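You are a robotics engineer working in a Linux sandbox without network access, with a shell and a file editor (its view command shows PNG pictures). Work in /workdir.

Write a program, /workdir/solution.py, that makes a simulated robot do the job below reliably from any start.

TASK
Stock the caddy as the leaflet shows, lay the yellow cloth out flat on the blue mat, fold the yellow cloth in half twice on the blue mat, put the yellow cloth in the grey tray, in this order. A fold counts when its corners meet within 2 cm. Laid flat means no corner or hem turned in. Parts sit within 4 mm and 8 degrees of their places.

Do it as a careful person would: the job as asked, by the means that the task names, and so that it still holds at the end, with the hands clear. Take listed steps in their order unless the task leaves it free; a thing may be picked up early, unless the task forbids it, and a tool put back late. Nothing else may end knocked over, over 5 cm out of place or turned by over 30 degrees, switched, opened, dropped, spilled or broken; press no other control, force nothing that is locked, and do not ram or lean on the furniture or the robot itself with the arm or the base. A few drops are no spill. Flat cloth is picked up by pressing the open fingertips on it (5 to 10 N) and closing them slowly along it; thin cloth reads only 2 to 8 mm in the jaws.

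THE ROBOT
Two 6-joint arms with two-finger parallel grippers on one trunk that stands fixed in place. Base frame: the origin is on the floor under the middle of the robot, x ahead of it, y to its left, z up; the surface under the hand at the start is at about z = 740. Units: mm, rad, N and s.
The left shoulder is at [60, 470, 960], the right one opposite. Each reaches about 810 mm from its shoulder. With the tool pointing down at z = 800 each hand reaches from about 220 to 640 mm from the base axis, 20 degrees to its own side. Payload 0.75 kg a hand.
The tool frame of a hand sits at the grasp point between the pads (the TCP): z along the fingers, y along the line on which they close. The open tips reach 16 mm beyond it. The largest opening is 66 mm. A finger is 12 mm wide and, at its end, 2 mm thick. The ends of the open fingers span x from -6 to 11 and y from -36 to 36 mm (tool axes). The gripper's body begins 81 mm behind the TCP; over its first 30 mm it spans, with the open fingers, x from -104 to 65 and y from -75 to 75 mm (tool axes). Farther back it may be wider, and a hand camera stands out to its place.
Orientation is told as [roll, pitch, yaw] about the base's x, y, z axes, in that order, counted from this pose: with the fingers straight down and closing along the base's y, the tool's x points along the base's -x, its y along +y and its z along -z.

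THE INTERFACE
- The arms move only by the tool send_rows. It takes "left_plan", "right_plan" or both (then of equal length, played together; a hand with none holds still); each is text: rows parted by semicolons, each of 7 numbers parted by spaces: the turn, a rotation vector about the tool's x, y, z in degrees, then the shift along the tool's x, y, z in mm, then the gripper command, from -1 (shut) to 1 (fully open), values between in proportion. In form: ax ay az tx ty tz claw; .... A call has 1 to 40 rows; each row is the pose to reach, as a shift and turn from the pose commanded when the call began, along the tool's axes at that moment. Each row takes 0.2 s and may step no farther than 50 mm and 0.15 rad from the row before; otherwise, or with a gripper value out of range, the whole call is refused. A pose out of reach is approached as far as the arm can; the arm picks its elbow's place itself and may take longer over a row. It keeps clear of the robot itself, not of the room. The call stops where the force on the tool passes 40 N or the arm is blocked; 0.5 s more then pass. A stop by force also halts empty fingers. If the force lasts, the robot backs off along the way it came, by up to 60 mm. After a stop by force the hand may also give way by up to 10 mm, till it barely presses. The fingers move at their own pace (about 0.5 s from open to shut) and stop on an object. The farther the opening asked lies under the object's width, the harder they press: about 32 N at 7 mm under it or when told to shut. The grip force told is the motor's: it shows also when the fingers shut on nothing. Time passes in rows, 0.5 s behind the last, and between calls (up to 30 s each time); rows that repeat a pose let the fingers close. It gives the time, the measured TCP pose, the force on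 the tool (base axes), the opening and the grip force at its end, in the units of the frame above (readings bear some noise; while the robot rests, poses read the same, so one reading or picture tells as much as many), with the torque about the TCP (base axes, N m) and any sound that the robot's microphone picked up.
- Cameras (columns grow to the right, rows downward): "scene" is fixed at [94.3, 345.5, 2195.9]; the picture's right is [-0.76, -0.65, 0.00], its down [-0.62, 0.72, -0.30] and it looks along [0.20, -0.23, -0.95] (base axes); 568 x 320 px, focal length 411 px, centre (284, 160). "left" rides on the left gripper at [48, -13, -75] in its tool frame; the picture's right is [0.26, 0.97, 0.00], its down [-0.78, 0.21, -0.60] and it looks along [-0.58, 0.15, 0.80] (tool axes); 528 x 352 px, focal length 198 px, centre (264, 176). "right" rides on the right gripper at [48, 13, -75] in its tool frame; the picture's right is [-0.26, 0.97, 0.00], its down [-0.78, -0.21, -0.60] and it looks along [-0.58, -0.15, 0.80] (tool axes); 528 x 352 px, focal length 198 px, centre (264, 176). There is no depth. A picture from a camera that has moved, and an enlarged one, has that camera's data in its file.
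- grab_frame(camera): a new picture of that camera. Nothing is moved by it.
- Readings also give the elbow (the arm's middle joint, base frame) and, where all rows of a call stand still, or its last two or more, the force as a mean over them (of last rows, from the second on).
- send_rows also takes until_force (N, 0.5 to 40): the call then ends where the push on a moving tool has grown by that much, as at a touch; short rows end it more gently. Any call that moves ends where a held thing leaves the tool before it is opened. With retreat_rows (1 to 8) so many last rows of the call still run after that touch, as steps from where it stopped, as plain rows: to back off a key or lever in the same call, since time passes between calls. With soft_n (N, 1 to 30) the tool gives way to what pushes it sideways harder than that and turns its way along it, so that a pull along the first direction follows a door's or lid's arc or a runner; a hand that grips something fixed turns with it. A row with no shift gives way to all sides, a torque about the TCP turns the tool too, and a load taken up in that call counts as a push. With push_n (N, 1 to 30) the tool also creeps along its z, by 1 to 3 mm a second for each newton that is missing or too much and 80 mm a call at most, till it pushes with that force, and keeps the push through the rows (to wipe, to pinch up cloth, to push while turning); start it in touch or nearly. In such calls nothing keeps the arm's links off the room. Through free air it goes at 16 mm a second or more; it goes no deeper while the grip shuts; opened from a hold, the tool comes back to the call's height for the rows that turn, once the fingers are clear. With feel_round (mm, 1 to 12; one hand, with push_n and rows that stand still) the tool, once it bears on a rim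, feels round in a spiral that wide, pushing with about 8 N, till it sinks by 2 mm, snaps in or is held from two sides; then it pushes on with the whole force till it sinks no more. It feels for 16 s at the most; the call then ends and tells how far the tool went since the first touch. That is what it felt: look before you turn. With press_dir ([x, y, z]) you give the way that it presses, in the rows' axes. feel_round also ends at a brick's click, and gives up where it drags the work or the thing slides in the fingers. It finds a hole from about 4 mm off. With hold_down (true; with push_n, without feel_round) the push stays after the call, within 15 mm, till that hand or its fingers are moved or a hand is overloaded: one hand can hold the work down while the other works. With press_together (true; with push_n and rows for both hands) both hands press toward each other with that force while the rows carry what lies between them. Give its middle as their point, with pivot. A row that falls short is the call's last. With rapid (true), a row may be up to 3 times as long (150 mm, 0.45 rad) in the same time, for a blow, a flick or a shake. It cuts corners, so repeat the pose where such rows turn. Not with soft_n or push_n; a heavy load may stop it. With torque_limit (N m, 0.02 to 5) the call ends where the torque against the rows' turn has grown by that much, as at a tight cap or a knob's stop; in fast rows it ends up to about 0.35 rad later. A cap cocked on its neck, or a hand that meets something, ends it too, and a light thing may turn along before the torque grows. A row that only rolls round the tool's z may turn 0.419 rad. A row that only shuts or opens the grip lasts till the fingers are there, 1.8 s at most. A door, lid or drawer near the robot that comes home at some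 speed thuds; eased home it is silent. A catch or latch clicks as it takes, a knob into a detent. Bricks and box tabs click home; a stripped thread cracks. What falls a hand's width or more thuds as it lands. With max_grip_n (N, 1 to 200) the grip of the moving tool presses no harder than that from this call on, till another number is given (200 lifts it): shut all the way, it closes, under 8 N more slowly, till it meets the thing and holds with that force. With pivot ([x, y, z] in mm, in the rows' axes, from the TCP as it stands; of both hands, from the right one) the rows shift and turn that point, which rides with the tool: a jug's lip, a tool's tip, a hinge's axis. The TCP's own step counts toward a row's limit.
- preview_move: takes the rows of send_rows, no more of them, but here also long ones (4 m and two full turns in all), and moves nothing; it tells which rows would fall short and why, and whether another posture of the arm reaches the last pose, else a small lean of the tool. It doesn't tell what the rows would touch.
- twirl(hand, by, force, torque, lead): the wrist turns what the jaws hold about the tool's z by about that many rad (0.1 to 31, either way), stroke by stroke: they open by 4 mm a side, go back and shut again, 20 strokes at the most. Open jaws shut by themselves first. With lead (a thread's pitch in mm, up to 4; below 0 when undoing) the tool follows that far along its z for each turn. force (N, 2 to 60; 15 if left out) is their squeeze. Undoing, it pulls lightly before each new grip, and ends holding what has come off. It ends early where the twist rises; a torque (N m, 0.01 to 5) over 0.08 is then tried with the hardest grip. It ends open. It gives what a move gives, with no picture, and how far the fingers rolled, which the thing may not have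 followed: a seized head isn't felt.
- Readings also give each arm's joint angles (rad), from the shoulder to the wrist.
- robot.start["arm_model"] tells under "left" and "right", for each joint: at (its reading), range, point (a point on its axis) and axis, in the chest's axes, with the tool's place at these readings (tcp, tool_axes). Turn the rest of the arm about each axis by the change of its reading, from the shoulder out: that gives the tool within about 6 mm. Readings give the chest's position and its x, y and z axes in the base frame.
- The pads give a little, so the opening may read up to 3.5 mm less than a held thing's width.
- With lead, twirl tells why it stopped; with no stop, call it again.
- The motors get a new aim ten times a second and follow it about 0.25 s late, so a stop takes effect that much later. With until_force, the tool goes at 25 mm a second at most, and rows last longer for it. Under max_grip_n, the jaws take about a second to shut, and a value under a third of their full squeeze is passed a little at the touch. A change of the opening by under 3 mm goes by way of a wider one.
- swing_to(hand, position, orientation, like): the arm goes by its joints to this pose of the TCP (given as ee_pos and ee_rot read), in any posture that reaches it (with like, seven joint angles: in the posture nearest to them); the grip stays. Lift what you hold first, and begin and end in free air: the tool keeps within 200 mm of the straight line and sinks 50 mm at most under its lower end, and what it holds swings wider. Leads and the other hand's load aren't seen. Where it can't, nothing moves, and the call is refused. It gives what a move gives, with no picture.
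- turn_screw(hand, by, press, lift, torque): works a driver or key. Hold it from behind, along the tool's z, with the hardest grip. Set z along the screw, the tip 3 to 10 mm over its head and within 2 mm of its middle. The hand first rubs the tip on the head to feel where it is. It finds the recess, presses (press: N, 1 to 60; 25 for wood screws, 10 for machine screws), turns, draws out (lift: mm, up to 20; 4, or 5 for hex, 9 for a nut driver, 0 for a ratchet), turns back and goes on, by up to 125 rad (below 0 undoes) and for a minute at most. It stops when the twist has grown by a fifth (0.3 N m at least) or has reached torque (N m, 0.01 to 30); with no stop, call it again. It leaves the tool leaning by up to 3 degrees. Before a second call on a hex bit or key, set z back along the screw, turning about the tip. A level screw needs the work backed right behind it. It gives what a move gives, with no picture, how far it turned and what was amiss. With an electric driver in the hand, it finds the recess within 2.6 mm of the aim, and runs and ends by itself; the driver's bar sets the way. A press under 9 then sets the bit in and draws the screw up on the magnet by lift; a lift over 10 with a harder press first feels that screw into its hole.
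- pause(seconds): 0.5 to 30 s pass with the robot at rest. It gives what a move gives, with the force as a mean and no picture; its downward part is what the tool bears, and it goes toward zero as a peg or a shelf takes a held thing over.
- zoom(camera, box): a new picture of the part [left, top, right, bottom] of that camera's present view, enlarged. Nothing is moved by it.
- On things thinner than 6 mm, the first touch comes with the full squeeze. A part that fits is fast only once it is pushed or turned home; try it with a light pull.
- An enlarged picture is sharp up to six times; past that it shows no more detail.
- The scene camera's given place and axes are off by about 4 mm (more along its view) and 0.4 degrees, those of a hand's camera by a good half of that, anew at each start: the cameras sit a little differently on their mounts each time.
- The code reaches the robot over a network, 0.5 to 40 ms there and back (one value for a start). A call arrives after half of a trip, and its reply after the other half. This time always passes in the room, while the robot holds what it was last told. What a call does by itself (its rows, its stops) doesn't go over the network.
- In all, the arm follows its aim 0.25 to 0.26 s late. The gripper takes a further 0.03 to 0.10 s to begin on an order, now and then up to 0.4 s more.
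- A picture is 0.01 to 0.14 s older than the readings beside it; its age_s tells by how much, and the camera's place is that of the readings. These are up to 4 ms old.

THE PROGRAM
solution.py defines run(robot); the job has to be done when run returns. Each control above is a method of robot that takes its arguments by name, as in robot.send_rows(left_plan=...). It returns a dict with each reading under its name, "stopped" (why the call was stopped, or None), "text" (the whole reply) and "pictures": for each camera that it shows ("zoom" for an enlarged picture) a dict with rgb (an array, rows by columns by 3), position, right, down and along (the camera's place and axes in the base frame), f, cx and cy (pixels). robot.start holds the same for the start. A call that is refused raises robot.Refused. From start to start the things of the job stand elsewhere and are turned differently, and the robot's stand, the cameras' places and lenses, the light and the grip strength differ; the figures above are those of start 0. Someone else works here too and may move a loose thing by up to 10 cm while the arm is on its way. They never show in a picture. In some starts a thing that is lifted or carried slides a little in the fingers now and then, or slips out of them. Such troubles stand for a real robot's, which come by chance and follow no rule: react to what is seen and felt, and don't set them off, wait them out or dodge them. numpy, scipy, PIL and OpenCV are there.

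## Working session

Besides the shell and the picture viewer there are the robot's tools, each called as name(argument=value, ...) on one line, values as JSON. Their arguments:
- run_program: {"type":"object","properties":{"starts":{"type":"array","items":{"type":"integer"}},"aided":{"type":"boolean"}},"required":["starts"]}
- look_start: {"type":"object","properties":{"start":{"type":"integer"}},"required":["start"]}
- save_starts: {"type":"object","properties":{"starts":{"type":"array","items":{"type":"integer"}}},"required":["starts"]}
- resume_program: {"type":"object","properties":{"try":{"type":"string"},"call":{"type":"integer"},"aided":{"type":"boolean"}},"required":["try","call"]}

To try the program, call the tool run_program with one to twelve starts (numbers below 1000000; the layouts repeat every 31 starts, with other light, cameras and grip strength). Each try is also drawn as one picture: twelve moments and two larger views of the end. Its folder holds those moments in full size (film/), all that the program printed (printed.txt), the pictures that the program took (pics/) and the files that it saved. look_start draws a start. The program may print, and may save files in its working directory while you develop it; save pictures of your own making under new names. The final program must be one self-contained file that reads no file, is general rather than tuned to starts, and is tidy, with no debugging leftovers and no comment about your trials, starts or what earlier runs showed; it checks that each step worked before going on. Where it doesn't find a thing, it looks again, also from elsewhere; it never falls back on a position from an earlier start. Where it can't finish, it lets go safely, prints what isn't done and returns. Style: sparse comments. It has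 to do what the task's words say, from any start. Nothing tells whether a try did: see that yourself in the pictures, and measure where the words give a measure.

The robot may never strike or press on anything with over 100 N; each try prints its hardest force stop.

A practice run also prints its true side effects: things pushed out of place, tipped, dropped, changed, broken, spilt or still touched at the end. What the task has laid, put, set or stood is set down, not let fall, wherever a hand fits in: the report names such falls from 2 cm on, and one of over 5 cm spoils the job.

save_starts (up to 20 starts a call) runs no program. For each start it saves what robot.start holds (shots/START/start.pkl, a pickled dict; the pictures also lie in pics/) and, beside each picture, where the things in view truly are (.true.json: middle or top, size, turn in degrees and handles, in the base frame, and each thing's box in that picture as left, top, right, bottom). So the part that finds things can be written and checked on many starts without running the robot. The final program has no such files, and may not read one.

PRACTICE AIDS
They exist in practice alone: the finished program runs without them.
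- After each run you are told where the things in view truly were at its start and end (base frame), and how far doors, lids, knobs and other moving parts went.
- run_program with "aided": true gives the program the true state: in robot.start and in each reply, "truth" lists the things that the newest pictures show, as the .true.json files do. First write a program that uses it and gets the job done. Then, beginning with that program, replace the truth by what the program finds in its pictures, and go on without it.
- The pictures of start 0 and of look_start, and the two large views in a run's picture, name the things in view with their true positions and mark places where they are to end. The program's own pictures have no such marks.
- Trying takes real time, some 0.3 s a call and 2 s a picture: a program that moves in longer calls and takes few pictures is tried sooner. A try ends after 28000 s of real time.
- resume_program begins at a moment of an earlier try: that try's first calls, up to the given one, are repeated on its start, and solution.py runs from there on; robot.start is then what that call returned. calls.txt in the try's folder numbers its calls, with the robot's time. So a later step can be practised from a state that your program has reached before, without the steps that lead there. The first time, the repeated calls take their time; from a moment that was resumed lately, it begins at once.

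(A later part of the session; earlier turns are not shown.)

```bash
cd /workdir && cat src/fold.py && cat src/exp29.py && cat src/logger.py
```

```text
# ---------------------------------------------------------------- folding

HALF = 141.


class Flap:
    """The held half of a fold and the corners it is to land on, the left one first.

    The right hand goes `wing` inside its corner; without one the hands go midway."""

    def __init__(self, arms, corners, wing):
        self.arms, self.corners, self.wing = arms, corners, wing
        self.span = norm(np.subtract(*(tips(arm.goal)[:2] for arm in arms)))

    @property
    def way(self):
        """From the crease to the corners."""
        return perp(unit(self.corners[1] - self.corners[0]))

    def paths(self, track):
        """The fingertips' points for a track of (distance from the corners, height)."""
        wing = self.wing or (norm(self.corners[0] - self.corners[1]) - self.span) / 2
        return {arm: [at(self.corners[1] + inside * perp(self.way) - back * self.way, MAT_TOP + z) for back, z, _ in track]
                for arm, inside in zip(self.arms, (wing + self.span, wing))}


def edge_offset(view, corner, along, outward):
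    """How far outward of its supposed place the cloth's edge runs beside a corner; None where it is hidden."""
    steps = np.arange(-45, 55)
    xy = corner + np.arange(14, 50, 2)[:, None, None] * along + steps[:, None] * outward
    classes = view.read(view.classes, view.project(np.dstack([xy, np.full(xy.shape[:2], MAT_TOP + 3)])))
    ends = [(line, np.flatnonzero(line == YELLOW).max(initial=0)) for line in classes]
    found = [steps[end] + 1 for line, end in ends if end and (line[end:end + 8] & GROUND > 0).sum() > 2]
    return np.median(found) if len(found) > 5 else None


class Folder(Spreader):

    def sight_corners(self, flap, within):
        """Each hand looks where its corner of the lying half has got to."""
        way = flap.way
        for arm, corner, side in zip(self.arms, flap.corners, (perp(way), -perp(way))):
            view, seen = self.world.look(arm.side), corner.copy()
            for along, outward in 2 * ((-side, way), (-way, side)):
                seen += (edge_offset(view, seen, along, outward) or 0) * outward
            note('corner', arm.side, seen.round(), 'guess', corner.round(), [edge_offset(view, seen, *k) for k in ((-side, way), (-way, side))])
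            corner += np.clip(seen - corner, -within, within)

    def has_both_layers(self, arm, way):
        """A lower layer that is not caught either props the jaws open or stays lying behind the fingertips."""
        xy, classes = plan_view(self.world.look(arm.side), tips(arm.tool)[:2], 60)
        back, inboard = np.moveaxis((xy - tips(arm.tool)[:2]) @ np.c_[-way, perp(way)], -1, 0)
        behind = classes[(abs(back - 28) < 5) & (abs(inboard - 12) < 24)]
        note('layers', arm.gap, (behind == YELLOW).sum(), (behind > 0).sum(), len(behind))
        return arm.gap < 5.6 and (behind == YELLOW).sum() <= .25 * (behind > 0).sum()

    def turn_over(self, flap, lag):
        """Raise the held half, which draws the other one near, and lay it over.

        Cloth that is lowered while it is carried on as far stays where it lands, and ends `lag` beyond that slope's foot."""
        back = np.mean(flap.corners - [tips(arm.tool)[:2] for arm in self.arms], 0) @ flap.way
        for within, track in ((0, [(.6 * back + 67, 65, 0), (167, 128, 0)]), (45, [(HALF, 118, 0), (85 + lag, 85, .3)]),
                              (25, [(50 + lag, 50, .8)]), (12, [(25 + lag, 25, 1)])):
            if within:
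                self.body.correct(*self.arms, share=.6)
                self.sight_corners(flap, within)
            wanted = {arm: [tilted(arm.goal, flap.way, share * TILT) for _, _, share in track] for arm in self.arms}
            if not self.lead(flap.paths(track), wanted=wanted, firm=6, speed=90):
                return False
            state(self.world, self.arms, 'mid')  # DEV
        return True

    def fold(self, shape, doubled, extra):
        """Turn the near half over onto the far one. Of a doubled cloth the right hand takes the hems."""
        way = unit([1, -1, -1, 1] @ shape.quad)
        grips = shape.hem_grips(*shape.ends[1:3], extra)
        if doubled:
            grips = [shape.edge_grip(shape.ends[1] + 11, way, 31 + extra, 2.2, .15, 3),
                     shape.edge_grip(shape.ends[2] - 26 - extra // 2, way, 31 + extra, 2.2, .15, 2)]
        plan = self.plan_pinch(grips)
        if not (plan and self.pinch(plan, 12 + 2 * extra)):
            return
        state(self.world, plan, 'up'); note('gaps', [a.gap for a in plan])  # DEV
        corners = np.array([shape.corner(0), shape.corner(3)])
        drag = np.clip(corners[:, 0].min() - HALF - max(self.world.mat.xy[0] - 178, 270), 0, 150)
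        flap = Flap(self.arms, corners - drag * way, doubled and 22 + extra / 2)
        if doubled and not self.has_both_layers(self.body.right, way):
            note('PUT BACK')
            self.settle(plan, -way)
        elif self.turn_over(flap, PAR['lag2' if doubled else 'lag1'] + .8 * extra):
            self.unhook(plan, flap.way, 6.5 if doubled else 3.5, PAR['pins2' if doubled else 'pins1'])
        self.put_down(plan)

    def turn_strip(self, shape):
        """Turn the once-folded cloth till its hems face right."""
        middle, angle = self.site(polygon(DIAGONALS * [HALF, HALF / 2]), SLIGHT_TURNS,
                                  [[(30, 110 * s), (-200, 110 * s)] for s in (1, -1)])
        return self.bring(self.slide(shape, angle - shape.angle - np.pi / 2, middle), middle, angle)

    def halve(self, shape, doubled):
        """Fold once, trying again as long as the cloth stays as it was."""
        for extra in (0, 0, 5, 9):
            self.fold(shape, doubled, extra)
            before, shape = shape, self.see()
            if abs(shape.area / before.area - 1) > .06 or abs(shape.sides - before.sides).max() > 25:
                break
        return shape

    def into_tray(self, shape, crease):
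        """Take the folded cloth by its last crease and draw it, crease first, over the rim. Where the crease then faces."""
        arm, tray = self.body.right, self.world.tray
        outward, way = (max((toward(angle + k * np.pi / 2) for k in range(4)), key=lambda d: d @ aim)
                        for angle, aim in ((shape.angle, crease), (tray.yaw, tray.xy - self.world.mat.xy)))
        i = (unit(shape.points - shape.middle) @ outward).argmax()
        grip, turn = shape.edge_grip(i, -outward, 32, 2.2, .15, spare=14), wrap(heading(way) - heading(outward))
        spins = [(wrap(attitude(T)[0] - arm.bearing(grip.xy)), T) for T, _ in self.pinch_options(arm, grip)]
        options = [T for spin, T in spins if abs(spin + turn + arm.bearing(grip.xy) - arm.bearing(tray.xy)) < 2.3]
        if not options or not self.pinch({arm: (grip, options[0])}, 16):
            return crease
        state(self.world, [arm], 'up')  # DEV
        reach, yaw = tips(arm.goal)[:2] - shape.middle, attitude(arm.goal)[0]
        gate = tray.xy - np.clip((tray.xy - shape.middle) @ way, 0, 215) * way
        ahead, left = turned(reach, turn), norm(tray.xy - gate)
        if self.lead({arm: [at(shape.middle + t * (gate - shape.middle) + turned(reach, t * turn), MAT_TOP + 18 + 16 * t ** 3)
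                            for t in np.arange(1, 9) / 8]}, turn, speed=90):
            state(self.world, [arm], 'gate')  # DEV
            self.lead({arm: [at(tray.xy + ahead - back * way, MAT_TOP + z)
                             for back, z in ((.8 * left, 50), (.55 * left, 85), (60, 85), (-3, 20))]}, speed=70)
        state(self.world, [arm], 'laid')  # DEV
        crease = turned(outward, attitude(arm.goal)[0] - yaw)
        self.release([arm])
        return crease
BASE=dict(rounds=12,lag1=8,lag2=12,close=0,pins1=(22,),pins2=(55,22),tmax=1100)
def closeups(f,s,ks,tag):
    a=f.body.right
    for k in ks:
        p=s.quad[k];out=unit(turned(DIAGONALS[k],s.angle));q=p-22*out;b=a.bearing(q)
        f.travel(a,a.tips_at(at(q,MAT_TOP+95),b+np.clip(wrap(heading(-out)-b),-2.2,2.2)),opening=OPEN);v=f.world.zoom('right',at(q,MAT_TOP)+ring(8)*68)
        keep(close=tag,spot=q,cam=v.pose(),out=out,C=corners(f.world),points=s.points,gain=f.world.gains['right'])
def worst(w,n):
    C=corners(w);return np.sort(norm((C-np.roll(C,1,0))[:,:2]))[n]
def cycle(f,w,s):
    s=f.flatten(s);rep(w,s,'flat');PAR['pins1']=[(22,),(55,22)][int(s.area)%2];note('DO','pins%d'%len(PAR['pins1']))
    s=f.halve(s,False);rep(w,s,'fold1');f.held=list(s.quad[1:3])
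    if worst(w,1)>45: closeups(f,s,[3],'fold1');return s
    s=f.turn_strip(s);rep(w,s,'turned');closeups(f,s,[2,3],'fold1');f.held=list(s.quad[:2])
    if worst(w,1)>25: return s
    s=f.halve(s,True);rep(w,s,'fold2');closeups(f,s,[3],'fold2');f.held=list(s.quad[:3])
    if worst(w,3)>35: return s
    c=f.into_tray(s,np.array([-1,0]));s=f.see(w.tray.xy+[0,100]);rep(w,s,'tray');note('in',w.tray.beyond(s.points).max(),s.middle-w.tray.xy)
    closeups(f,s,[(unit(s.quad-s.middle)@(perp(c)-c)).argmax()],'tray')
    return s
@logged
def run(robot):
    PAR.update(BASE)
    b=Body(robot);w=World(b);k=Stocker(b,w)
    k.survey()
    for p in w.parts:
        note('==',p.name,b.reply['time_s']);k.stock(p)
    k.park(b.left);k.calibrate(b.right);k.seek(w.tray);dump(w)
    f=Folder(b,w);s=f.see(w.mat.xy+[100,-200],380)
    while b.reply['time_s']<820:
        note('===== flatten',b.reply['time_s'])
        s=cycle(f,w,s)
import pickle as _pk, time as _tm, traceback as _tb
LOG = []
NOTES = []
def note(*a):
    NOTES.append('[%d] ' % len(LOG) + ' '.join(np.array2string(x, precision=2, suppress_small=True, max_line_width=200).replace('\n', '') if isinstance(x, np.ndarray) else '%.2f' % x if isinstance(x, float) else str(x) for x in a))
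def keep(**k):
    if LOG: LOG[-1].setdefault('extra', {}).update(k)
class Logged:
    def __init__(s, r):
        s._r = r; s.start = r.start; s.Refused = r.Refused
    def __getattr__(s, n):
        def f(**k):
            t = _tm.time()
            if LOG and LOG[-1]['reply'].get('time_s', 0) > PAR.get('tmax', 1e9) and n == 'zoom': raise TimeoutError
            try:
                a = getattr(s._r, n)(**k)
            except s.Refused as e:
                LOG.append(dict(call=n, args=k, reply={'refused': str(e)}, real=0)); raise
            LOG.append(dict(call=n, args=k, reply={x: y for x, y in a.items() if x != 'pictures'}, real=_tm.time() - t))
            return a
        return f
def logged(main):
    def run(robot):
        t = _tm.time()
        _pk.dump({k: v for k, v in robot.start.items() if k != 'pictures'}, open('start.pkl', 'wb'))
        try:
            main(Logged(robot))
        except Exception:
            note(_tb.format_exc()); print(_tb.format_exc().split('\n')[-2])
        note('real', _tm.time() - t, 'cpu', _tm.process_time())
        _pk.dump(LOG, open('log.pkl', 'wb')); open('notes.txt', 'w').write('\n'.join(NOTES) + '\n')
    return run
def snap(view, world, tag):
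    im = np.clip(view.rgb, 0, 255).astype(np.uint8)
    im[view.classes == 0] = im[view.classes == 0] // 2 + np.uint8([70, 0, 70])
    for (x, y), g in zip(*world.debug): cv2.circle(im, (int(x * 16), int(y * 16)), 20, (0, 255, 0) if g else (255, 0, 0), -1, cv2.LINE_AA, 4)
    SNAPS.append((len(LOG), tag, im))
    if len(SNAPS) > 300: SNAPS.pop(0)
SNAPS = []
SHOWN = []
def show(k, s, outline=False):
    im = np.clip(s.rgb, 0, 255).astype(np.uint8).copy()
    c = [t for t in LOG[-1]['reply'].get('truth', []) if t['name'] == 'yellow cloth']
    if c:
        C = np.array(c[0]['own_corners']); m = [t for t in k.body.robot.start['truth'] if t['name'] == 'blue mat'] or [t for t in LOG[-1]['reply']['truth'] if t['name'] == 'blue mat']
        C[:, :2] += k.world.mat.xy - m[0]['top'][:2]; s.true = C
        if not outline: note('cloth', C.astype(int), c[0]['lies_open'], c[0]['top_z'], 'area', s.area ** .5, norm(C - np.roll(C, 1, 0)).astype(int))
        for j, p in enumerate(C): cv2.circle(im, tuple(int(v) for v in p[:2] - s.origin), 5, [(255, 0, 0), (0, 255, 0), (255, 0, 255), (0, 255, 255)][j], 1)
    if outline and s.found: cv2.polylines(im, [np.int32(s.points - s.origin)], True, (255, 255, 255))
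    im = np.ascontiguousarray(im.transpose(1, 0, 2)[::-1, ::-1, ::-1])
    cv2.putText(im, str(len(LOG)), (40, 60), 0, .7, (255, 255, 255), 2)
    cv2.imwrite('top_%03d.png' % len(LOG), im)
def dump(w, name='world.pkl'):
    _pk.dump((w.x, w.P, [(t.base, t.stocked) for t in w.things], w.gains), open(name, 'wb'))
def resumed(robot, run):
    import json
    d = '/workdir/runs/' + run; now = robot.start
    robot.start = _pk.load(open(d + '/start.pkl', 'rb'))
    robot.start['pictures'] = {c: dict(json.load(open(f'{d}/pics/000_{c}.json')), rgb=cv2.imread(f'{d}/pics/000_{c}.png')) for c in ('scene', 'left', 'right')}
    b = Body(robot); w = World(b)
    w.x[:], w.P, B, w.gains = _pk.load(open(d + '/world.pkl', 'rb'))
    for t, x in zip(w.things, B): t.base, t.stocked = x if isinstance(x, tuple) else (x, False)
    b.take(robot.pause(seconds=.5))
    for a in b.arms.values(): b.swing(a, a.tool)
    return b, w, 'left_ee_pos' in now
def closeup(w, a, r=55):
    w.zoom(a.side, tips(a.tool) + ring(8) * r)
    c = [t for t in LOG[-1]['reply'].get('truth', []) if t['name'] == 'yellow cloth']
    if c:
        m = [t for t in w.body.robot.start['truth'] if t['name'] == 'blue mat']
        C = np.array(c[0]['own_corners']) + at(w.mat.xy - m[0]['top'][:2], 0) - tips(a.tool)
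        note('corner-tip', a.side, C[norm(C).argmin()].round())
def variant(first):
    import glob, os
    return sum(int(os.path.basename(d)[:3]) >= first for d in glob.glob('/workdir/runs/*') if os.path.exists(d + '/notes.txt'))
def corners(w):
    c = [t for t in LOG[-1]['reply'].get('truth', []) if t['name'] == 'yellow cloth']
    m = [t for t in w.body.robot.start['truth'] if t['name'] == 'blue mat']
    return np.array(c[0]['own_corners']) + at(w.mat.xy - m[0]['top'][:2], 0) if c else np.zeros((4, 3))
def state(w,arms,tag): note(tag,'tips',[tips(a.tool).round().astype(int).tolist() for a in arms],'C',corners(w).round().astype(int).tolist())
PAR = {}
def vary(edge=False): PAR.update(mode='A' if edge else str(np.random.choice(list(PAR['modes']))), wing=int(np.random.choice([13, 21])))
def rep(w, s, tag):
    C = corners(w); D = C - np.roll(C, 1, 0)
    note('=====', tag, '3d', norm(D).round(), 'xy', norm(D[:, :2]).round(), 'diag', norm(C[:2] - C[2:]).round(), 'sides', s.sides.round(), 'ang', s.angles(14)[s.ends].round(), 'area', s.area ** .5)
def tell_flaw(f, s): note('flaw', s.rucks(), s.sides.round(), np.array([s.recess(k) for k in range(4)]).round(), 'over', f.world.mat.beyond(s.quad).max(), (s.middle - f.centre).round())
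```

```bash
cd /workdir && head -c 29000 src/cloth.py
```

```text
# ---------------------------------------------------------------- the cloth

SIDE = 280.
WING = 22
PRESS = 13.
TILT = .65
SLIGHT_TURNS = [(angle, 60 * abs(angle)) for angle in np.arange(-.3, .31, .1)]
DIAGONALS = np.array([[1., 1.], [-1., 1.], [-1., -1.], [1., -1.]])


def turned(points, angle):
    return np.asarray(points, float) @ rot(0, 0, angle)[:2, :2].T


def polygon(corners):
    return np.linspace(corners, np.roll(corners, 1, 0), 6, endpoint=False).reshape(-1, 2)


def line_through(points):
    """A point on the line that fits them, and its direction."""
    return cv2.fitLine(np.float32(points), cv2.DIST_L1, 0, .01, .01).reshape(2, 2).astype(float)[::-1]


def plan_view(view, middle, half):
    """The bench points of a millimetre grid and their colour classes, 0 where they are hidden."""
    steps, world = np.arange(-half, half), view.world
    xy = np.stack(np.meshgrid(steps, steps), -1) + np.round(middle)
    classes = view.read(view.classes, view.project(np.dstack([xy, np.full(xy.shape[:2], MAT_TOP + 3)])))
    for thing in [world.caddy] + world.parts:
        shade = shadow(view.pose()[:3, 3], apply(thing.pose, thing.hull(3)))
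        cv2.fillConvexPoly(classes, cv2.convexHull(np.int32(shade - xy[0, 0])), 0)
    return xy, classes


def shadow(eye, X):
    return eye[:2] + (X - eye)[:, :2] * (eye[2] - TABLE) / np.maximum(eye[2] - X[:, 2:], 5)


class Shape:
    """The cloth's outline on the bench, anticlockwise, a point each millimetre."""

    def __init__(self, views, middle, half):
        classes = 0
        for view in views:
            xy, shown = plan_view(view, middle, half)
            classes = np.where((classes == 0) | (shown & GROUND > 0), shown, classes)
        self.rgb = views[0].read(views[0].rgb, views[0].project(np.dstack([xy, 0 * shown + MAT_TOP + 3])))  # DEV
        mask = np.uint8((classes == YELLOW) & (xy[..., 0] > PLINTH[0] - 46))
        mask = cv2.morphologyEx(mask, cv2.MORPH_CLOSE, np.ones((3, 3), np.uint8))
        contours = cv2.findContours(mask, cv2.RETR_EXTERNAL, cv2.CHAIN_APPROX_NONE)[0]
        contour = max(contours, key=cv2.contourArea, default=None)
        self.origin, self.area = xy[0, 0], 0 if contour is None else cv2.contourArea(contour)
        self.found = self.area > 5000
        if not self.found:
            return
        self.mask = cv2.fillPoly(0 * mask, [contour], 1)
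        u, v = contour[::-1, 0].T
        unseen = cv2.dilate(np.pad(np.uint8(classes == 0)[1:-1, 1:-1], 1, constant_values=1), np.ones((7, 7), np.uint8))
        self.hidden = xy[v, u][unseen[v, u] > 0]
        points = np.mean([np.roll(np.c_[u, v], k, 0) for k in range(-2, 3)], 0) + self.origin
        run = np.r_[0, np.cumsum(norm(np.diff(points, axis=0)))]
        self.points = np.array([np.interp(np.arange(run[-1]), run, c) for c in points.T]).T
        middle, _, angle = cv2.minAreaRect(np.float32(self.points))
        self.middle, self.angle = np.array(middle), wrap(np.radians(angle), np.pi / 2)
        self.ends = (self.points @ turned(DIAGONALS, self.angle).T).argmax(0)
        self.quad = self.points[self.ends]
        self.sides = norm(np.roll(self.quad, -1, 0) - self.quad)

    def point(self, i):
        return self.points[np.asarray(i) % len(self.points)]

    def facing(self, outward):
        """The outline's points in plain view that lie on the side that faces this way."""
        points = self.points[self.inward(np.arange(len(self.points)), 8) @ outward < -.9]
        if len(self.hidden) and len(points):
            points = points[cKDTree(self.hidden).query(points)[0] > 5]
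        return points[points @ outward > (self.points @ outward).max() - 45]

    def corner(self, k):
        """Where the two sides at a corner would meet."""
        i, along = self.ends[k], np.arange(30, 115)
        (p, u), (q, v) = line_through(self.point(i - along)), line_through(self.point(i + along))
        return p + u * ((q - p) @ perp(v)) / (u @ perp(v)) if abs(u @ v) < .6 else self.middle

    def recess(self, k):
        return norm(self.points - self.corner(k)).min()

    def covers(self, xy):
        u, v = np.moveaxis(np.clip(np.int32(xy - self.origin), 0, len(self.mask) - 1), -1, 0)
        return self.mask[v, u] > 0

    def inward(self, i, span=22):
        return turned(unit(self.point(i + span) - self.point(i - span)), np.pi / 2)

    def angles(self, span):
        """The inner angle at each point in degrees, between the points that far before and after it."""
        after, before = (np.roll(self.points, k, 0) - self.points for k in (-span, span))
        return np.degrees(heading(before.T) - heading(after.T)) % 360

    def vertices(self):
        angles = (self.angles(12) + self.angles(25) + self.angles(45)) / 3
        least = np.min([np.roll(angles, k) for k in range(-15, 16)], 0)
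        return np.flatnonzero((angles == least) & (angles < 150))

    def corner_grip(self, i, extra=0.):
        """A narrow pinch takes the top layer alone. Squeezed on the bias, cloth shears instead of rising."""
        angle, inward = self.angles(35)[i], self.inward(i)
        xy = self.point(i) + (np.interp(angle, [45, 80, 105, 130], [17, 17, 17, 15]) + extra) * inward
        opening = min(OPEN, np.interp(angle, [125, 145], [30, 56]) + 2 * extra)
        if 70 < angle < 135:
            return Grip(self, xy, [turned(inward, a) for a in (-.8, .8)], opening)
        return Grip(self, xy, [inward], opening, 1.2)

    def edge_grip(self, i, inward, deep, thickness, slack=.3, erect=1., spare=9.):
        """One finger stands on the bench before the edge; the other, raised by the cloth, gathers it from `deep` within."""
        return Grip(self, self.point(i) + (deep - spare) / 2 * inward, [perp(inward)], deep + spare, slack, thickness * inward, erect)

    def hem_grips(self, i, j, extra=0.):
        inward = perp(unit(self.point(j - WING) - self.point(i + WING)))
        return [self.edge_grip(k, inward, 29 + extra, 1.6) for k in (i + WING + int(extra), j - WING - int(extra))]

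    def rucks(self):
        """About how many millimetres a hem is turned in or rucked up."""
        corners = np.array([self.corner(k) for k in range(4)])
        return max((SIDE - 4 - norm(corners - np.roll(corners, 1, 0)).min()) / 2, 1.5 * (SIDE - 3 - self.area ** .5))

    def flaw(self):
        return max(self.rucks(), *map(self.recess, range(4)))

    def hem_likeness(self, i, j):
        """How much the outline from i on to j looks like one whole hem between two corners."""
        chord = self.point(j) - self.point(i)
        between = self.point(np.arange(i, j if j > i else j + len(self.points))) - self.point(i)
        bulge = (between @ -perp(unit(chord))).max()
        short = SIDE - 8 - norm(chord)
        angles = self.angles(25)[[i, j]]
        corners = .3 + .7 * np.exp(-((angles - 90) / np.where(angles > 90, 22, 45)) ** 2)
        return np.exp(-(short / (45 if short > 0 else 18)) ** 2 - (bulge / 30) ** 2) * corners.prod()


class Grip:
    """Where and how wide the fingertips take the cloth; they close across one of `ways`, give or take `slack`."""

    def __init__(self, shape, xy, ways, opening, slack=.45, step=np.zeros(2), erect=1.):
        self.shape, self.xy, self.ways, self.opening = shape, xy, ways, opening
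        self.slack, self.step, self.erect = slack, step, erect

    @property
    def slide(self):
        """How the hand moves as it shuts. On several layers the inner finger stays put, lest it draw the top one."""
        return at(unit(self.step) * self.opening / 2, 0) if norm(self.step) > 2 else -2 * UP


def attitude(T, turn=0.):
    """The tool's yaw and its lean as a level rotation vector, after a further turn about the upright."""
    lean = unit(np.cross(-UP, T[:3, 2])) * np.arccos(np.clip(-T[2, 2], -1, 1))
    return np.array([heading(rot(-lean) @ T[:3, 1]) - np.pi / 2 + turn, *turned(lean[:2], turn)])


def posed(fingertips, angles):
    return drawn_back(pose(fingertips, rot(*angles[1:], 0) @ rot(0, 0, angles[0]) @ DOWN), TIP)


def tilted(T, way, tilt):
    """The attitude of T, rolled about the level line across `way` till the fingers trail by `tilt` behind a hand going that way."""
    now = np.arctan(-T[2, 1] / (T[:2, 1] @ way))
    return attitude(pose(R=rot(at((tilt - now) * perp(way), 0))) @ T)


def above(plan, height):
    return {arm: [shifted(T, height * UP)] for arm, (_, T) in plan.items()}


class Handler(Worker):
    """Pinches, carries and lays cloth."""

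    def __init__(self, body, world):
        super().__init__(body, world)
        self.arms = [body.left, body.right]

    def out_of_sight(self, arm, area):
        """A pose in which the arm hides little of these bench points from the scene camera."""
        eye = np.array(self.body.robot.start['pictures']['scene']['position'])

        def cost(T):
            hidden = cKDTree(shadow(eye, np.vstack(arm.shape(T, OPEN)))).query(area)[0] < 45
            return hidden.sum() + norm(T[:3, 3] - arm.goal[:3, 3]) / 200

        places = [arm.shoulder[:2] + distance * toward(np.sign(arm.shoulder[1]) * turn)
                  for turn in np.arange(0, 1.3, .3) for distance in (270, 400, 520)]
        return min((arm.pointing(at(xy, HIGH - 40)) for xy in places if -760 < xy[1] < 850), key=cost)

    def see(self, middle=None, half=290):
        """The cloth's shape, from the scene camera and, where that does not show it from above, from the hands."""
        world, middle = self.world, self.world.mat.xy if middle is None else middle
        area = middle + np.mgrid[-1:1:11j, -1:1:11j].reshape(2, -1).T * (half - 90)
        self.travel_all({arm: self.out_of_sight(arm, area) for arm in self.arms})
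        for wider in (0, 110, 330):
            views = [world.zoom('scene', at(middle, TABLE) + ring(12) * (half + wider))]
            shape = Shape(views, middle, half + wider)
            if shape.found and norm(shape.points - middle).max() < half + wider - 6:
                break
        if unit(views[0].pose()[:3, 3] - at(middle, TABLE))[2] < .6:
            views = []
        for arm in self.arms[::-1]:
            if not (views and shape.found) or len(shape.hidden) > 3:
                out = ((shape.hidden.mean(0) if views else shape.middle) if shape.found else middle) - arm.shoulder[:2]
                p = at(arm.shoulder[:2] + unit(out) * np.clip(norm(out) - 20, 260, 490), HIGH + 20)
                back = arm.goal
                self.travel(arm, arm.pointing(p, lean=-.2), opening=OPEN)
                views.append(world.look(arm.side))
                shape = Shape(views, middle, half + wider)
                self.travel(arm, back)
        show(self, shape)  # DEV
        if not shape.found:
            raise Failed('the yellow cloth was not found')
        return shape

    @staticmethod
    def apart(poses, gap):
        a, b = (arm.guarded(T, gap) for arm, T in poses.items())
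        return a.query(b.data, distance_upper_bound=60)[0].min()

    def touching(self, grip, yaw, lean):
        z = self.world.ground(grip.xy) + max(10 * np.sin(lean), -6 * np.sin(lean)) + norm(grip.step) / 2
        tilt = rot(at(-perp(grip.step) / grip.opening, 0))
        return drawn_back(pose(at(grip.xy, z), tilt) @ leaning((0, 0, 0), yaw, lean), TIP)

    def pinch_options(self, arm, grip):
        """Poses with both fingertips on the bench that close across the grip, cheapest first."""
        options, bearing = [], arm.bearing(grip.xy)
        offs, leans = np.arange(-grip.slack, grip.slack + .01, .15), np.arange(-.8, .81, .1)
        for way, side, off, lean in itertools.product(grip.ways, (0, np.pi), offs, leans):
            spin = wrap(heading(way) + side + off - bearing)
            T = self.touching(grip, bearing + spin, lean)
            room = arm.reaches(T) and arm.joints(T)[4] > .4 and self.room(arm, T, grip.opening)
            if room > 5:
                options.append((T, 4 * abs(off) + 14 * off ** 2 + abs(spin) + (spin / 2) ** 6 + max(22 - room, 0) / 4
                                + grip.erect * (3 * abs(lean) + 10 * lean ** 2)))
        return sorted(options, key=lambda o: o[1])

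    def plan_pinch(self, grips):
        """The cheapest way to take the grips, as {arm: (grip, pose)}, with the hands clear of each other."""
        if len(grips) == 1:
            choices = [(cost, {arm: (grips[0], T)}) for arm in self.arms for T, cost in self.pinch_options(arm, grips[0])[:1]]
            return min(choices, key=lambda c: c[0], default=(0, None))[1]
        best, plan = np.inf, None
        for pair in (grips, grips[::-1]):
            chord = unit(pair[0].xy - pair[1].xy)
            options = [self.pinch_options(arm, grip) for arm, grip in zip(self.arms, pair)] if chord[1] > -.3 else [[]]
            if not all(options):
                continue
            left, right = ([arm.guarded(T, grip.opening) for T, _ in own] for arm, grip, own in zip(self.arms, pair, options))
            costs = np.add.outer(*([cost for _, cost in own] for own in options))
            for i, j in zip(*np.unravel_index(costs.argsort(None)[:6000], costs.shape)):
                if costs[i, j] < best and not left[i].count_neighbors(right[j], 30):
                    best, plan = costs[i, j], {arm: (grip, own[k][0]) for arm, grip, own, k in zip(self.arms, pair, options, (i, j))}
        if plan: note('plan', best, [(a.side, g.xy.round().tolist(), int(np.degrees(wrap(heading(T[:, 1]) - heading(perp(g.ways[0])), np.pi))), int(np.degrees(np.arccos(-T[2, 2] * .99999))), int(g.opening)) for a, (g, T) in plan.items()])  # DEV
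        return plan

    def unmoved(self, arm, grip, tolerance):
        """Whether the hand's camera shows the cloth where the scene camera did."""
        xy, classes = plan_view(self.world.look(arm.side), grip.xy, 70)
        wrong = np.uint8(np.where(grip.shape.covers(xy), classes & GROUND > 0, classes == YELLOW))
        note('unmoved', cv2.distanceTransform(wrong, cv2.DIST_L2, 3).max())
        return cv2.distanceTransform(np.pad(wrong, 1), cv2.DIST_L2, 3).max() < tolerance

    def nip(self, plan):
        """Press the open fingertips on the cloth and close them slowly."""
        body, opening = self.body, max(grip.opening for grip, _ in plan.values())
        body.follow(above(plan, 28), speed=80, opening=opening)
        body.correct(*plan)
        body.follow(above(plan, 2), speed=60)
        body.press({arm: [(arm.goal, force, opening) for force in (PRESS / 2, PRESS, PRESS)] for arm in plan})
        shares = [*np.linspace(0, 1, min(10, int(opening / 3.7)))[1:], 1]
        forces = {arm: PRESS - np.clip(.7 * (arm.force[2] - 19), 0, 8) for arm in plan}
        if not body.press({arm: [(shifted(arm.goal, t * grip.slide), forces[arm], (1 - t) * opening) for t in shares]
                           for arm, (grip, _) in plan.items()}):
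            note('STOPPED', body.reply['stopped'])
            body.jaws(plan, 0, 3, sink=1.)
        for arm in plan:
            arm.goal = shifted(arm.goal, (arm.tool[2, 3] - arm.goal[2, 3]) * UP)
        note('nipped', [arm.gap for arm in plan], [(tips(arm.tool) - tips(plan[arm][1])).round().tolist() for arm in plan], [a.force.round().tolist() for a in plan])

    def pinch(self, plan, tolerance):
        """Take the cloth at the planned grips and lift it a little. True if every hand caught it."""
        self.travel_all({arm: way[0] for arm, way in above(plan, 55).items()}, opening=OPEN)
        if not all(self.unmoved(arm, grip, tolerance) for arm, (grip, _) in plan.items()):
            return False
        self.nip(plan)
        down = {arm: [shifted(arm.goal, 4 * UP)] for arm in plan}
        if self.holding(plan):
            self.body.follow({arm: [shifted(arm.goal, 20 * UP)] for arm in plan}, speed=80)
            if self.holding(plan):
                return True
        note('MISSED', [arm.gap for arm in plan])
        self.body.follow(down, speed=80)
        self.release(plan)
        return False

    @staticmethod
    def holding(arms):
        return all(arm.grips and arm.gap < 20 for arm in arms)

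    def release(self, arms):
        self.body.jaws(arms, 56, 2, sink=-4.)
        self.body.follow({arm: [arm.within_reach(shifted(arm.goal, 45 * UP))] for arm in arms}, speed=90)

    def stroke(self, shape, corner, outward, deep):
        """Pin the cloth with one fingertip, that deep within a corner, while the other brushes out over it."""
        reach = min(deep + 8, OPEN)
        plan = self.plan_pinch([Grip(shape, corner + (reach / 2 - deep) * outward, [perp(outward)], reach, .3, .06 * reach * outward)])
        for arm, (_, T) in (plan or {}).items():
            slide = T[:3, 1] * np.sign(T[:2, 1] @ outward) * (reach / 2 - 2)
            self.travel_all({arm: shifted(T, 35 * UP - slide)}, opening=4)
            self.body.correct(arm)
            self.body.move(arm, shifted(T, 2 * UP - slide), speed=60)
            self.body.press({arm: [(shifted(arm.goal, 1.2 * t * slide), 7, 4 + t * (reach - 4))
                                   for t in np.clip(np.arange(-3, 10) / 8, 0, 1)]})
            note('stroked', tips(arm.tool) - tips(arm.goal), arm.force, arm.gap)
            self.body.move(arm, arm.within_reach(shifted(T, 40 * UP)), speed=90)

    def trace(self, arms, way, rows):
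        """Lead the fingertips through rows of (ahead along `way`, apart, height, tilt, downward force, opening)."""
        spots = {arm: tips(arm.goal)[:2] for arm in arms}
        middle = np.mean(list(spots.values()), 0)
        paths = {arm: [at(p + row[0] * way + row[1] * unit(p - middle), MAT_TOP + row[2]) for row in rows]
                 for arm, p in spots.items()}
        ways = self.steer(paths, {arm: [tilted(arm.goal, way, row[3]) for row in rows] for arm in arms}, 12)
        if not self.body.press({arm: [(T, *row[4:]) for T, row in zip(ways[arm], rows)] for arm in arms}):
            self.release(arms)

    def settle(self, arms, way):
        """Let go of a hem that lies as it was picked up, and press flat what the jaws have raised."""
        rows = [(-1, 0, 18, 0, 0, 0), *((-2, 0, 11 + o / 14, 0, 0, o) for o in (0, 0, 28, 56, 56)), (-2, 0, 50, 0, 0, 56)]
        for ahead, apart in ((-4, 0), (11, 8)):
            rows += [(ahead, apart, z, 0, force, 4) for z, force in (
                (50, 0), (46, 0), (32, 0), (20, 0), (10, 0), (2, 5), (2, 10), (2, 10), (20, 0), (45, 0))]
        self.trace(arms, way, rows)

    def unhook(self, arms, way, thickness, pins=(22,)):
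        """Let go of a hem that has been turned over. Then one fingertip pins the cloth while the other brushes it out."""
        rows = [(1, 0, thickness + 9, TILT, 0, o) for o in (0, 0, 8, 16, 24, 24)]
        rows += [(ahead, 0, thickness + z, TILT, 0, 24) for ahead, z in ((7, 13), (13, 16), (19, 24), (16, 42), (0, 46))]
        self.trace(arms, way, rows)
        state(self.world, arms, 'let go'); [closeup(self.world, a, 90) for a in arms if PAR['close']]  # DEV
        rows = []
        for pin in pins:
            rows += [(-pin, 0, thickness + z, -.05, 0, 4) for z in (44, 30, 16, 6)]
            rows += [(32 * t - pin, 0, thickness - 1, -.05, 7, 4 + 60 * t) for t in np.clip(np.arange(-2, 11) / 9, 0, 1)]
            rows += [(32 - pin, 0, thickness + z, 0, 0, 64) for z in (15, 45)]
        self.trace(arms, way, rows)
        state(self.world, arms, 'dabbed'); [closeup(self.world, a, 90) for a in arms if PAR['close']]  # DEV

    def steer(self, paths, wanted, firm=0.):
        """Poses along the fingertips' paths, as near to the wanted attitudes as reach and room allow.

        `firm` tells how much it matters that the line on which the jaws close keeps its wanted slope."""
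        def strain(arm, off):
            T = posed(paths[arm][k], wanted[arm][k] + off)
            q, others = arm.joints(T), {**poses, arm: T}
            roll = rolls[arm] + wrap(q[5] - rolls[arm])
            excess = [(norm(drawn_back(T, WRIST)[:3, 3] - arm.shoulder) - REACH + 8) / 2, 20 * (.42 - q[4]),
                      20 * (q[4] - 1.9), 20 * (abs(q[3]) - 1.85), 20 * (abs(roll) - 2.8), (22 - self.room(arm, T, 20)) / 3,
                      (MAT_TOP + 16 - np.vstack(arm.shape(T, 20, 0)[2:])[:, 2].min()) / 3,
                      (30 - self.apart(others, 20)) / 4 if len(paths) > 1 else 0, 20 * (arm.limits[1, 0] + .1 - q[1]),
                      firm * abs(T[2, 1] - posed(UP, wanted[arm][k])[2, 1])]
            return np.square(np.maximum(excess, 0)).sum() + 4 * norm(off) ** 2 + 8 * norm(off - before[arm]) ** 2

        offs, ways = {}, {arm: [] for arm in paths}
        for arm in paths:
            offs[arm] = wrap(attitude(arm.goal) - wanted[arm][0])
        for k in range(len(next(iter(paths.values())))):
            before, rolls = dict(offs), {arm: arm.joints([arm.goal, *way][-1])[5] for arm, way in ways.items()}
            poses = {arm: posed(paths[arm][k], wanted[arm][k] + offs[arm]) for arm in paths}
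            for step, arm in itertools.product((.24, .16, .1, .06, .03), paths):
                offs[arm] = min(offs[arm] + step * np.r_[np.zeros((1, 3)), np.eye(3), -np.eye(3)],
                                key=lambda off: strain(arm, off))
                poses[arm] = posed(paths[arm][k], wanted[arm][k] + offs[arm])
            for arm in paths:
                ways[arm].append(arm.within_reach(poses[arm]))
        note('steer room', [int(min(self.room(a, T, 20) for T in w)) for a, w in ways.items()], 'apart', min(self.apart(dict(zip(ways, Ts)), 20) for Ts in zip(*ways.values())) if len(ways) > 1 else '', 'short', [int(max(norm(tips(T) - p) for T, p in zip(w, paths[a]))) for a, w in ways.items()], 'end', [np.degrees(a).astype(int).tolist() for a in offs.values()])
        return ways

    def lead(self, paths, turn=0., upright=True, wanted=None, firm=0., **options):
        """Lead the fingertips through these points, turning by `turn` in all. False if the cloth got away."""
        wanted = wanted or {arm: [attitude(arm.goal, turn * (k + 1) / len(path)) * [1, not upright, not upright]
                                  for k in range(len(path))] for arm, path in paths.items()}
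        done = self.body.follow(self.steer(paths, wanted, firm), **options)
        return done and self.holding(paths)

    def hoist(self, goals, turn, upright=True):
        """Raise the cloth, and turn it as it goes, till the fingertips are at their goals."""
        now = {arm: tips(arm.goal) for arm in goals}
        begin, end = np.mean(list(now.values()), 0), np.mean(list(goals.values()), 0)
        shares = np.arange(1, 8) / 7
        return self.lead({arm: [begin + (end - begin) * [t ** 2, t ** 2, min(1, 1.25 * t)]
                                + rot(0, 0, turn * t ** 1.5) @ (p - begin) for t in shares]
                          for arm, p in now.items()}, turn, upright, speed=200, rest=3)

    def stretch(self, most):
        """Part the hands until the cloth between them is taut, and ease it again; how far apart they then are."""
        left, right = (tips(arm.goal) for arm in self.arms)
        middle, along, span, lags = (left + right) / 2, unit(left - right), norm(left - right), []

        def part():
            self.lead({arm: [middle + s * along * span / 2] for arm, s in zip(self.arms, (1, -1))}, speed=60)
            return norm(np.subtract(*(tips(arm.tool) for arm in self.arms)))

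        while span < most and self.holding(self.arms):
            span = min(span + 14, most)
            lags.append(span - part())
            if lags[-1] > min(*lags, 2) + 9:
                span -= lags[-1] + 6
                part()
                break
        note('stretch', span, np.array(lags))
        return span

    def shake(self, arms):
        self.body.play({arm: [(shifted(arm.aim, [-back, 0, 0]), arm.opening) for back in (80, 0, 90, 0, 70, 10, 35, 10, 0, 0, 0)]
                        for arm in arms}, rapid=True)
        note('shake', 1, self.body.reply['stopped'])


    def lay(self, ends, way, length, run):
        """Trail the hanging cloth along `way`, touching down over `run`, till the fingertips are just above their ends."""
        track = [(47 - run - length, length + 14), (47 - length, length - 28),
                 *((lead - share * length, share * length) for lead, share in ((21, .7), (23, .45), (24, .25))), (0, 24)]
        paths = {arm: [at(end + s * way, MAT_TOP + z) for s, z in track] for arm, end in ends.items()}
        return (self.lead({arm: [(tips(arm.goal) + path[0]) / 2 + 10 * UP, path[0] + 15 * UP] for arm, path in paths.items()}, speed=160)
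                and self.lead(paths, speed=130))

    def put_down(self, arms):
        """Bring whatever the hands still hold down to the mat, and let go."""
        high = [arm for arm in arms if tips(arm.goal)[2] > MAT_TOP + 36 and arm.opening < 3]
        holders = [arm for arm in high if arm.grips]
        if high: note('PUT DOWN', [(a.side, a.gap) for a in high])  # DEV
        for arm in high:
            if not arm.grips:
                self.release([arm])
                self.travel(arm, arm.pointing(at(arm.shoulder[:2] + [300, 0], HIGH)))
        if holders:
            middle = np.mean([tips(arm.goal) for arm in holders], 0)
            track = [at(self.world.mat.xy + [-60, -30], middle[2]), at(self.world.mat.xy + [70, -50], MAT_TOP + 25)]
            self.lead({arm: [p + tips(arm.goal) - middle for p in np.linspace(*track, 4)] for arm in holders})
        shut = [arm for arm in arms if arm.opening < 3]
        if shut:
            self.release(shut)


class Spreader(Handler):
    def __init__(self, body, world):
        super().__init__(body, world)
        self.centre, self.angle = self.site(polygon(DIAGONALS * SIDE / 2), SLIGHT_TURNS,
                                            [[(130, 130 * s), (-190, 130 * s)] for s in (1, -1)])
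        self.held = []

    def site(self, rim, angles, wrists, strict=1.):
        """The middle and turn for cloth with this rim: on the mat, clear of caddy and tray, these wrists in reach."""
        world, steps, choices = self.world, np.arange(-150, 151, 6), []
        middles = np.stack(np.meshgrid(steps, steps), -1).reshape(-1, 1, 2) + world.mat.xy
        for angle, cost in angles:
            xy = middles + turned(rim, angle)
            cost = (cost + 3 * strict * np.maximum(world.mat.beyond(xy).max(1) + 28, 0)
                    + np.maximum(90 - world.caddy.beyond(xy).min(1), 0) ** 2 / 60
                    + np.maximum(35 - world.tray.beyond(xy).min(1), 0) ** 2 / 20 + norm(middles[:, 0] - [400, -30]) / 30)
            for arm, places in zip(self.arms, wrists):
                xy = middles + turned(places, angle)
                cost += (np.maximum(norm(xy - arm.shoulder[:2]) - 550, 0) ** 2 / 400
                         + np.maximum(PLINTH[0] + 64 - xy[..., 0], 0) ** 2 / 60
                         + np.maximum(70 - world.caddy.beyond(xy), 0) ** 2 / 100).sum(1)
            choices.append((cost.min(), middles[cost.argmin(), 0], angle))
        note('site', *min(choices, key=lambda c: c[0]))
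        return min(choices, key=lambda c: c[0])[1:]

    def trail(self, plan):
        """Lift the cloth by one point, shake it and lay it out on the mat behind that point."""
        (arm,), length = plan, 1.33 * SIDE
        way = unit([.45, -1]) if arm is self.body.right else unit([1, .25])
        end = self.centre + way * (205 if arm is self.body.right else 185)
        turn = np.clip(wrap(heading(-way) - heading(sum(plan[arm][0].ways))), -1.5, 1.5)
        self.held = [end]
        if self.hoist({arm: at(self.centre + [20, -20], MAT_TOP + length + 30)}, turn):
            self.shake(plan)
            self.lay({arm: end}, way, length, 55)

    def spread(self, plan, most, inward, overturn):
        """Lift the cloth by two points, draw it taut, shake it and lay it on the mat.

        Held by a hem it trails on its inward side or, to bring tucks out from under it, on the other."""
        chord, mat = np.subtract(*(grip.xy for grip, _ in plan.values())), self.world.mat
        if inward is None:
            end, angle = self.site(polygon([(0, 200), (-230, 0), (0, -200)]), SLIGHT_TURNS, [[(0, 185)], [(0, -185)]], .1)
            way = toward(angle)
        else:
            angle = self.angle
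            way = toward(angle) * np.sign(perp(chord) @ inward) * (-1 if overturn else 1)
            end = self.centre + way * (SIDE / 2 - 28)
        along = perp(toward(angle))
        if self.hoist(dict.fromkeys(plan, at([self.centre[0] + 15, end[1]], MAT_TOP + SIDE + 60)), wrap(heading(along) - heading(chord))):
            span = self.stretch(most)
            length = np.interp(span, [150, 250, 370], [SIDE + 25, SIDE - 14, .75 * SIDE]) if most else SIDE - 28
            first = mat.xy[0] - 205 if way[0] > 0 else min(mat.xy[0] + 160, 600)
            ends = {arm: end + s * along * span / 2 for arm, s in zip(self.arms, (1, -1))}
            self.held = list(ends.values())
            if self.holding(plan):
                self.shake(pl
```

```bash
cd /workdir && tail -c +29001 src/cloth.py
```

```text
an)
                if self.lay(ends, way, length, np.clip(abs(end[0] - first) - length + 47, 45, 130)) and not most:
                    self.unhook(plan, way, 2) if overturn else self.settle(plan, way)

    def moves(self, shape, weights):
        """What is worth lifting, the most promising first: a hem, a long chord or a single tip, and its outline points."""
        rated, share, vertices = [], shape.area / SIDE ** 2, shape.vertices()
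        fresh = {i: weights['held'] if any(norm(shape.point(i) - p) < 60 for p in self.held) else 1 for i in vertices}
        for i, j in itertools.permutations(vertices, 2):
            span = norm(shape.point(i) - shape.point(j))
            if share > .36:
                rated.append((shape.hem_likeness(i, j) * fresh[i] * fresh[j], 'hem', [i, j]))
            if i < j and span > 240 and share < .72:
                rated.append((.1 * span / 400, 'chord', [i, j]))
        for i in vertices:
            merit = 300 + norm(shape.point(i) - shape.middle) - shape.angles(25)[i]
            rated.append((merit * fresh[i] / (8e3 if share < .72 else 8e4), 'tip', [i]))
        rated.sort(key=lambda move: -move[0] * weights[move[1]])
        note('moves', [(round(float(r[0]), 2), r[1], int(norm(shape.point(r[2][0]) - shape.point(r[2][-1])))) for r in rated[:3]], list(weights.values()))
        return [move[1:] for move in rated]

    def next_move(self, shape, weights, misses):
        extra, wide, moves = min(5 * misses, 12), shape.area > .72 * SIDE ** 2, self.moves(shape, weights)
        for kind, points in moves[misses // 2:] + moves:
            if kind == 'hem' and wide:
                plan = self.plan_pinch(shape.hem_grips(*points, extra))
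            else:
                plan = self.plan_pinch([shape.corner_grip(i, extra + 3 * (kind == 'tip')) for i in points])
            if plan:
                inward = perp(np.subtract(*shape.point(points[::-1]))) if kind == 'hem' else None
                return kind, plan, (0 if wide else 1.35 * SIDE, inward)
        for xy in np.linspace(shape.quad, shape.points.mean(0)[None], 6)[1:].reshape(-1, 2):
            plan = shape.covers(xy) and self.plan_pinch([Grip(shape, xy, [toward(shape.angle), perp(toward(shape.angle))], 36 + 2 * extra)])
            if plan:
                return 'tip', plan, (0, None)
        raise Failed('the hands cannot get at the cloth')

    def slide(self, shape, turn, goal):
        """Press the open fingertips on the cloth's middle, and push and turn it over the mat."""
        shares, options = np.linspace(0, 1, 3 + int(max(abs(turn) / .1, norm(goal - shape.middle) / 10))), []
        for arm, yaw in itertools.product(self.arms, shape.angle + np.arange(4) * np.pi / 2):
            way, cost = [], 0
            for t in shares:
                grip = Grip(shape, shape.middle + t * (goal - shape.middle), [], OPEN)
                for lean in sorted(np.arange(-.6, .61, .04), key=abs):
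                    T = self.touching(grip, yaw + t * turn, lean)
                    if arm.reaches(T) and arm.joints(T)[4] > .4 and self.room(arm, T, OPEN) > 18:
                        way.append(T)
                        cost = max(cost, 3 * abs(lean) + abs(wrap(yaw + turn / 2 - arm.bearing(goal))) ** 2 / 8)
                        break
            if len(way) == len(shares):
                options.append((cost - np.ptp(shape.points @ perp(toward(yaw))) / 300, arm, way))
        for _, arm, way in sorted(options, key=lambda option: option[0])[:1]:
            self.travel_all({arm: shifted(way[0], 35 * UP)}, opening=OPEN)
            self.body.correct(arm)
            self.body.move(arm, shifted(way[0], 6 * UP), speed=60)
            self.body.press({arm: [(shifted(T, 2 * UP), 7, OPEN) for T in way[:1] * 2 + way + way[-1:]]})
            note('slid', arm.side, arm.force, tips(arm.tool) - tips(arm.goal))
            self.body.move(arm, arm.within_reach(shifted(arm.goal, 45 * UP)), speed=90)
        return self.see()

    def bring(self, shape, middle, angle):
        """Slide the cloth to this place, unless it is there."""
        for _ in range(3):
            turn = wrap(angle - shape.angle, np.pi / 2)
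            if abs(turn) < .13 and norm(shape.middle - middle) < 25 and self.world.mat.beyond(shape.quad).max() < 0:
                break
            shape = self.slide(shape, turn, middle)
        return shape

    def smooth_corners(self, shape):
        blunt = [k for k in range(4) if shape.recess(k) > 7]
        for k in blunt:
            self.stroke(shape, shape.corner(k), unit(shape.corner(k) - shape.middle), max(40, 2 * shape.recess(k) + 14))
        return self.see() if blunt else shape

    def flatten(self, shape):
        best, misses, near_flat, lays = 0, 0, 0, 0
        for _ in range(PAR['rounds']):
            tell_flaw(self, shape)  # DEV
            limit = min(9 + near_flat, 14)
            if shape.rucks() < limit + 5:
                shape = self.bring(shape, self.centre, self.angle)
                before = shape  # DEV
                shape = self.smooth_corners(shape)
                if shape is not before: note('DO', 'stroke'); tell_flaw(self, shape)  # DEV
                if shape.flaw() < limit + 1 and self.world.mat.beyond(shape.quad).max() < 4:
                    return shape
            if not .65 * best < shape.area < min(1.1 * best, .75 * SIDE ** 2):
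                best, weights = shape.area, dict(hem=1., chord=1., tip=1.)
            overturn = lays % 2 == 1
            weights['held'] = 1 if overturn else .45 if lays else .7
            kind, plan, how = self.next_move(shape, weights, misses)
            if not self.pinch(plan, 60 if misses else 22):
                misses += 1
            else:
                wide = kind == 'hem' and not how[0]
                note('DO', kind + ('F' * int(overturn) if wide else 'n' * (kind == 'hem')))
                misses, near_flat = 0, near_flat + (shape.rucks() < 25)
                weights[kind] *= .3
                if kind == 'tip':
                    best = 0
                    self.trail(plan)
                else:
                    self.spread(plan, *how, wide and overturn)
                lays = lays + 1 if wide else 0
                self.put_down(plan)
            shape = self.see()
        raise Failed('the cloth could not be laid flat')
```

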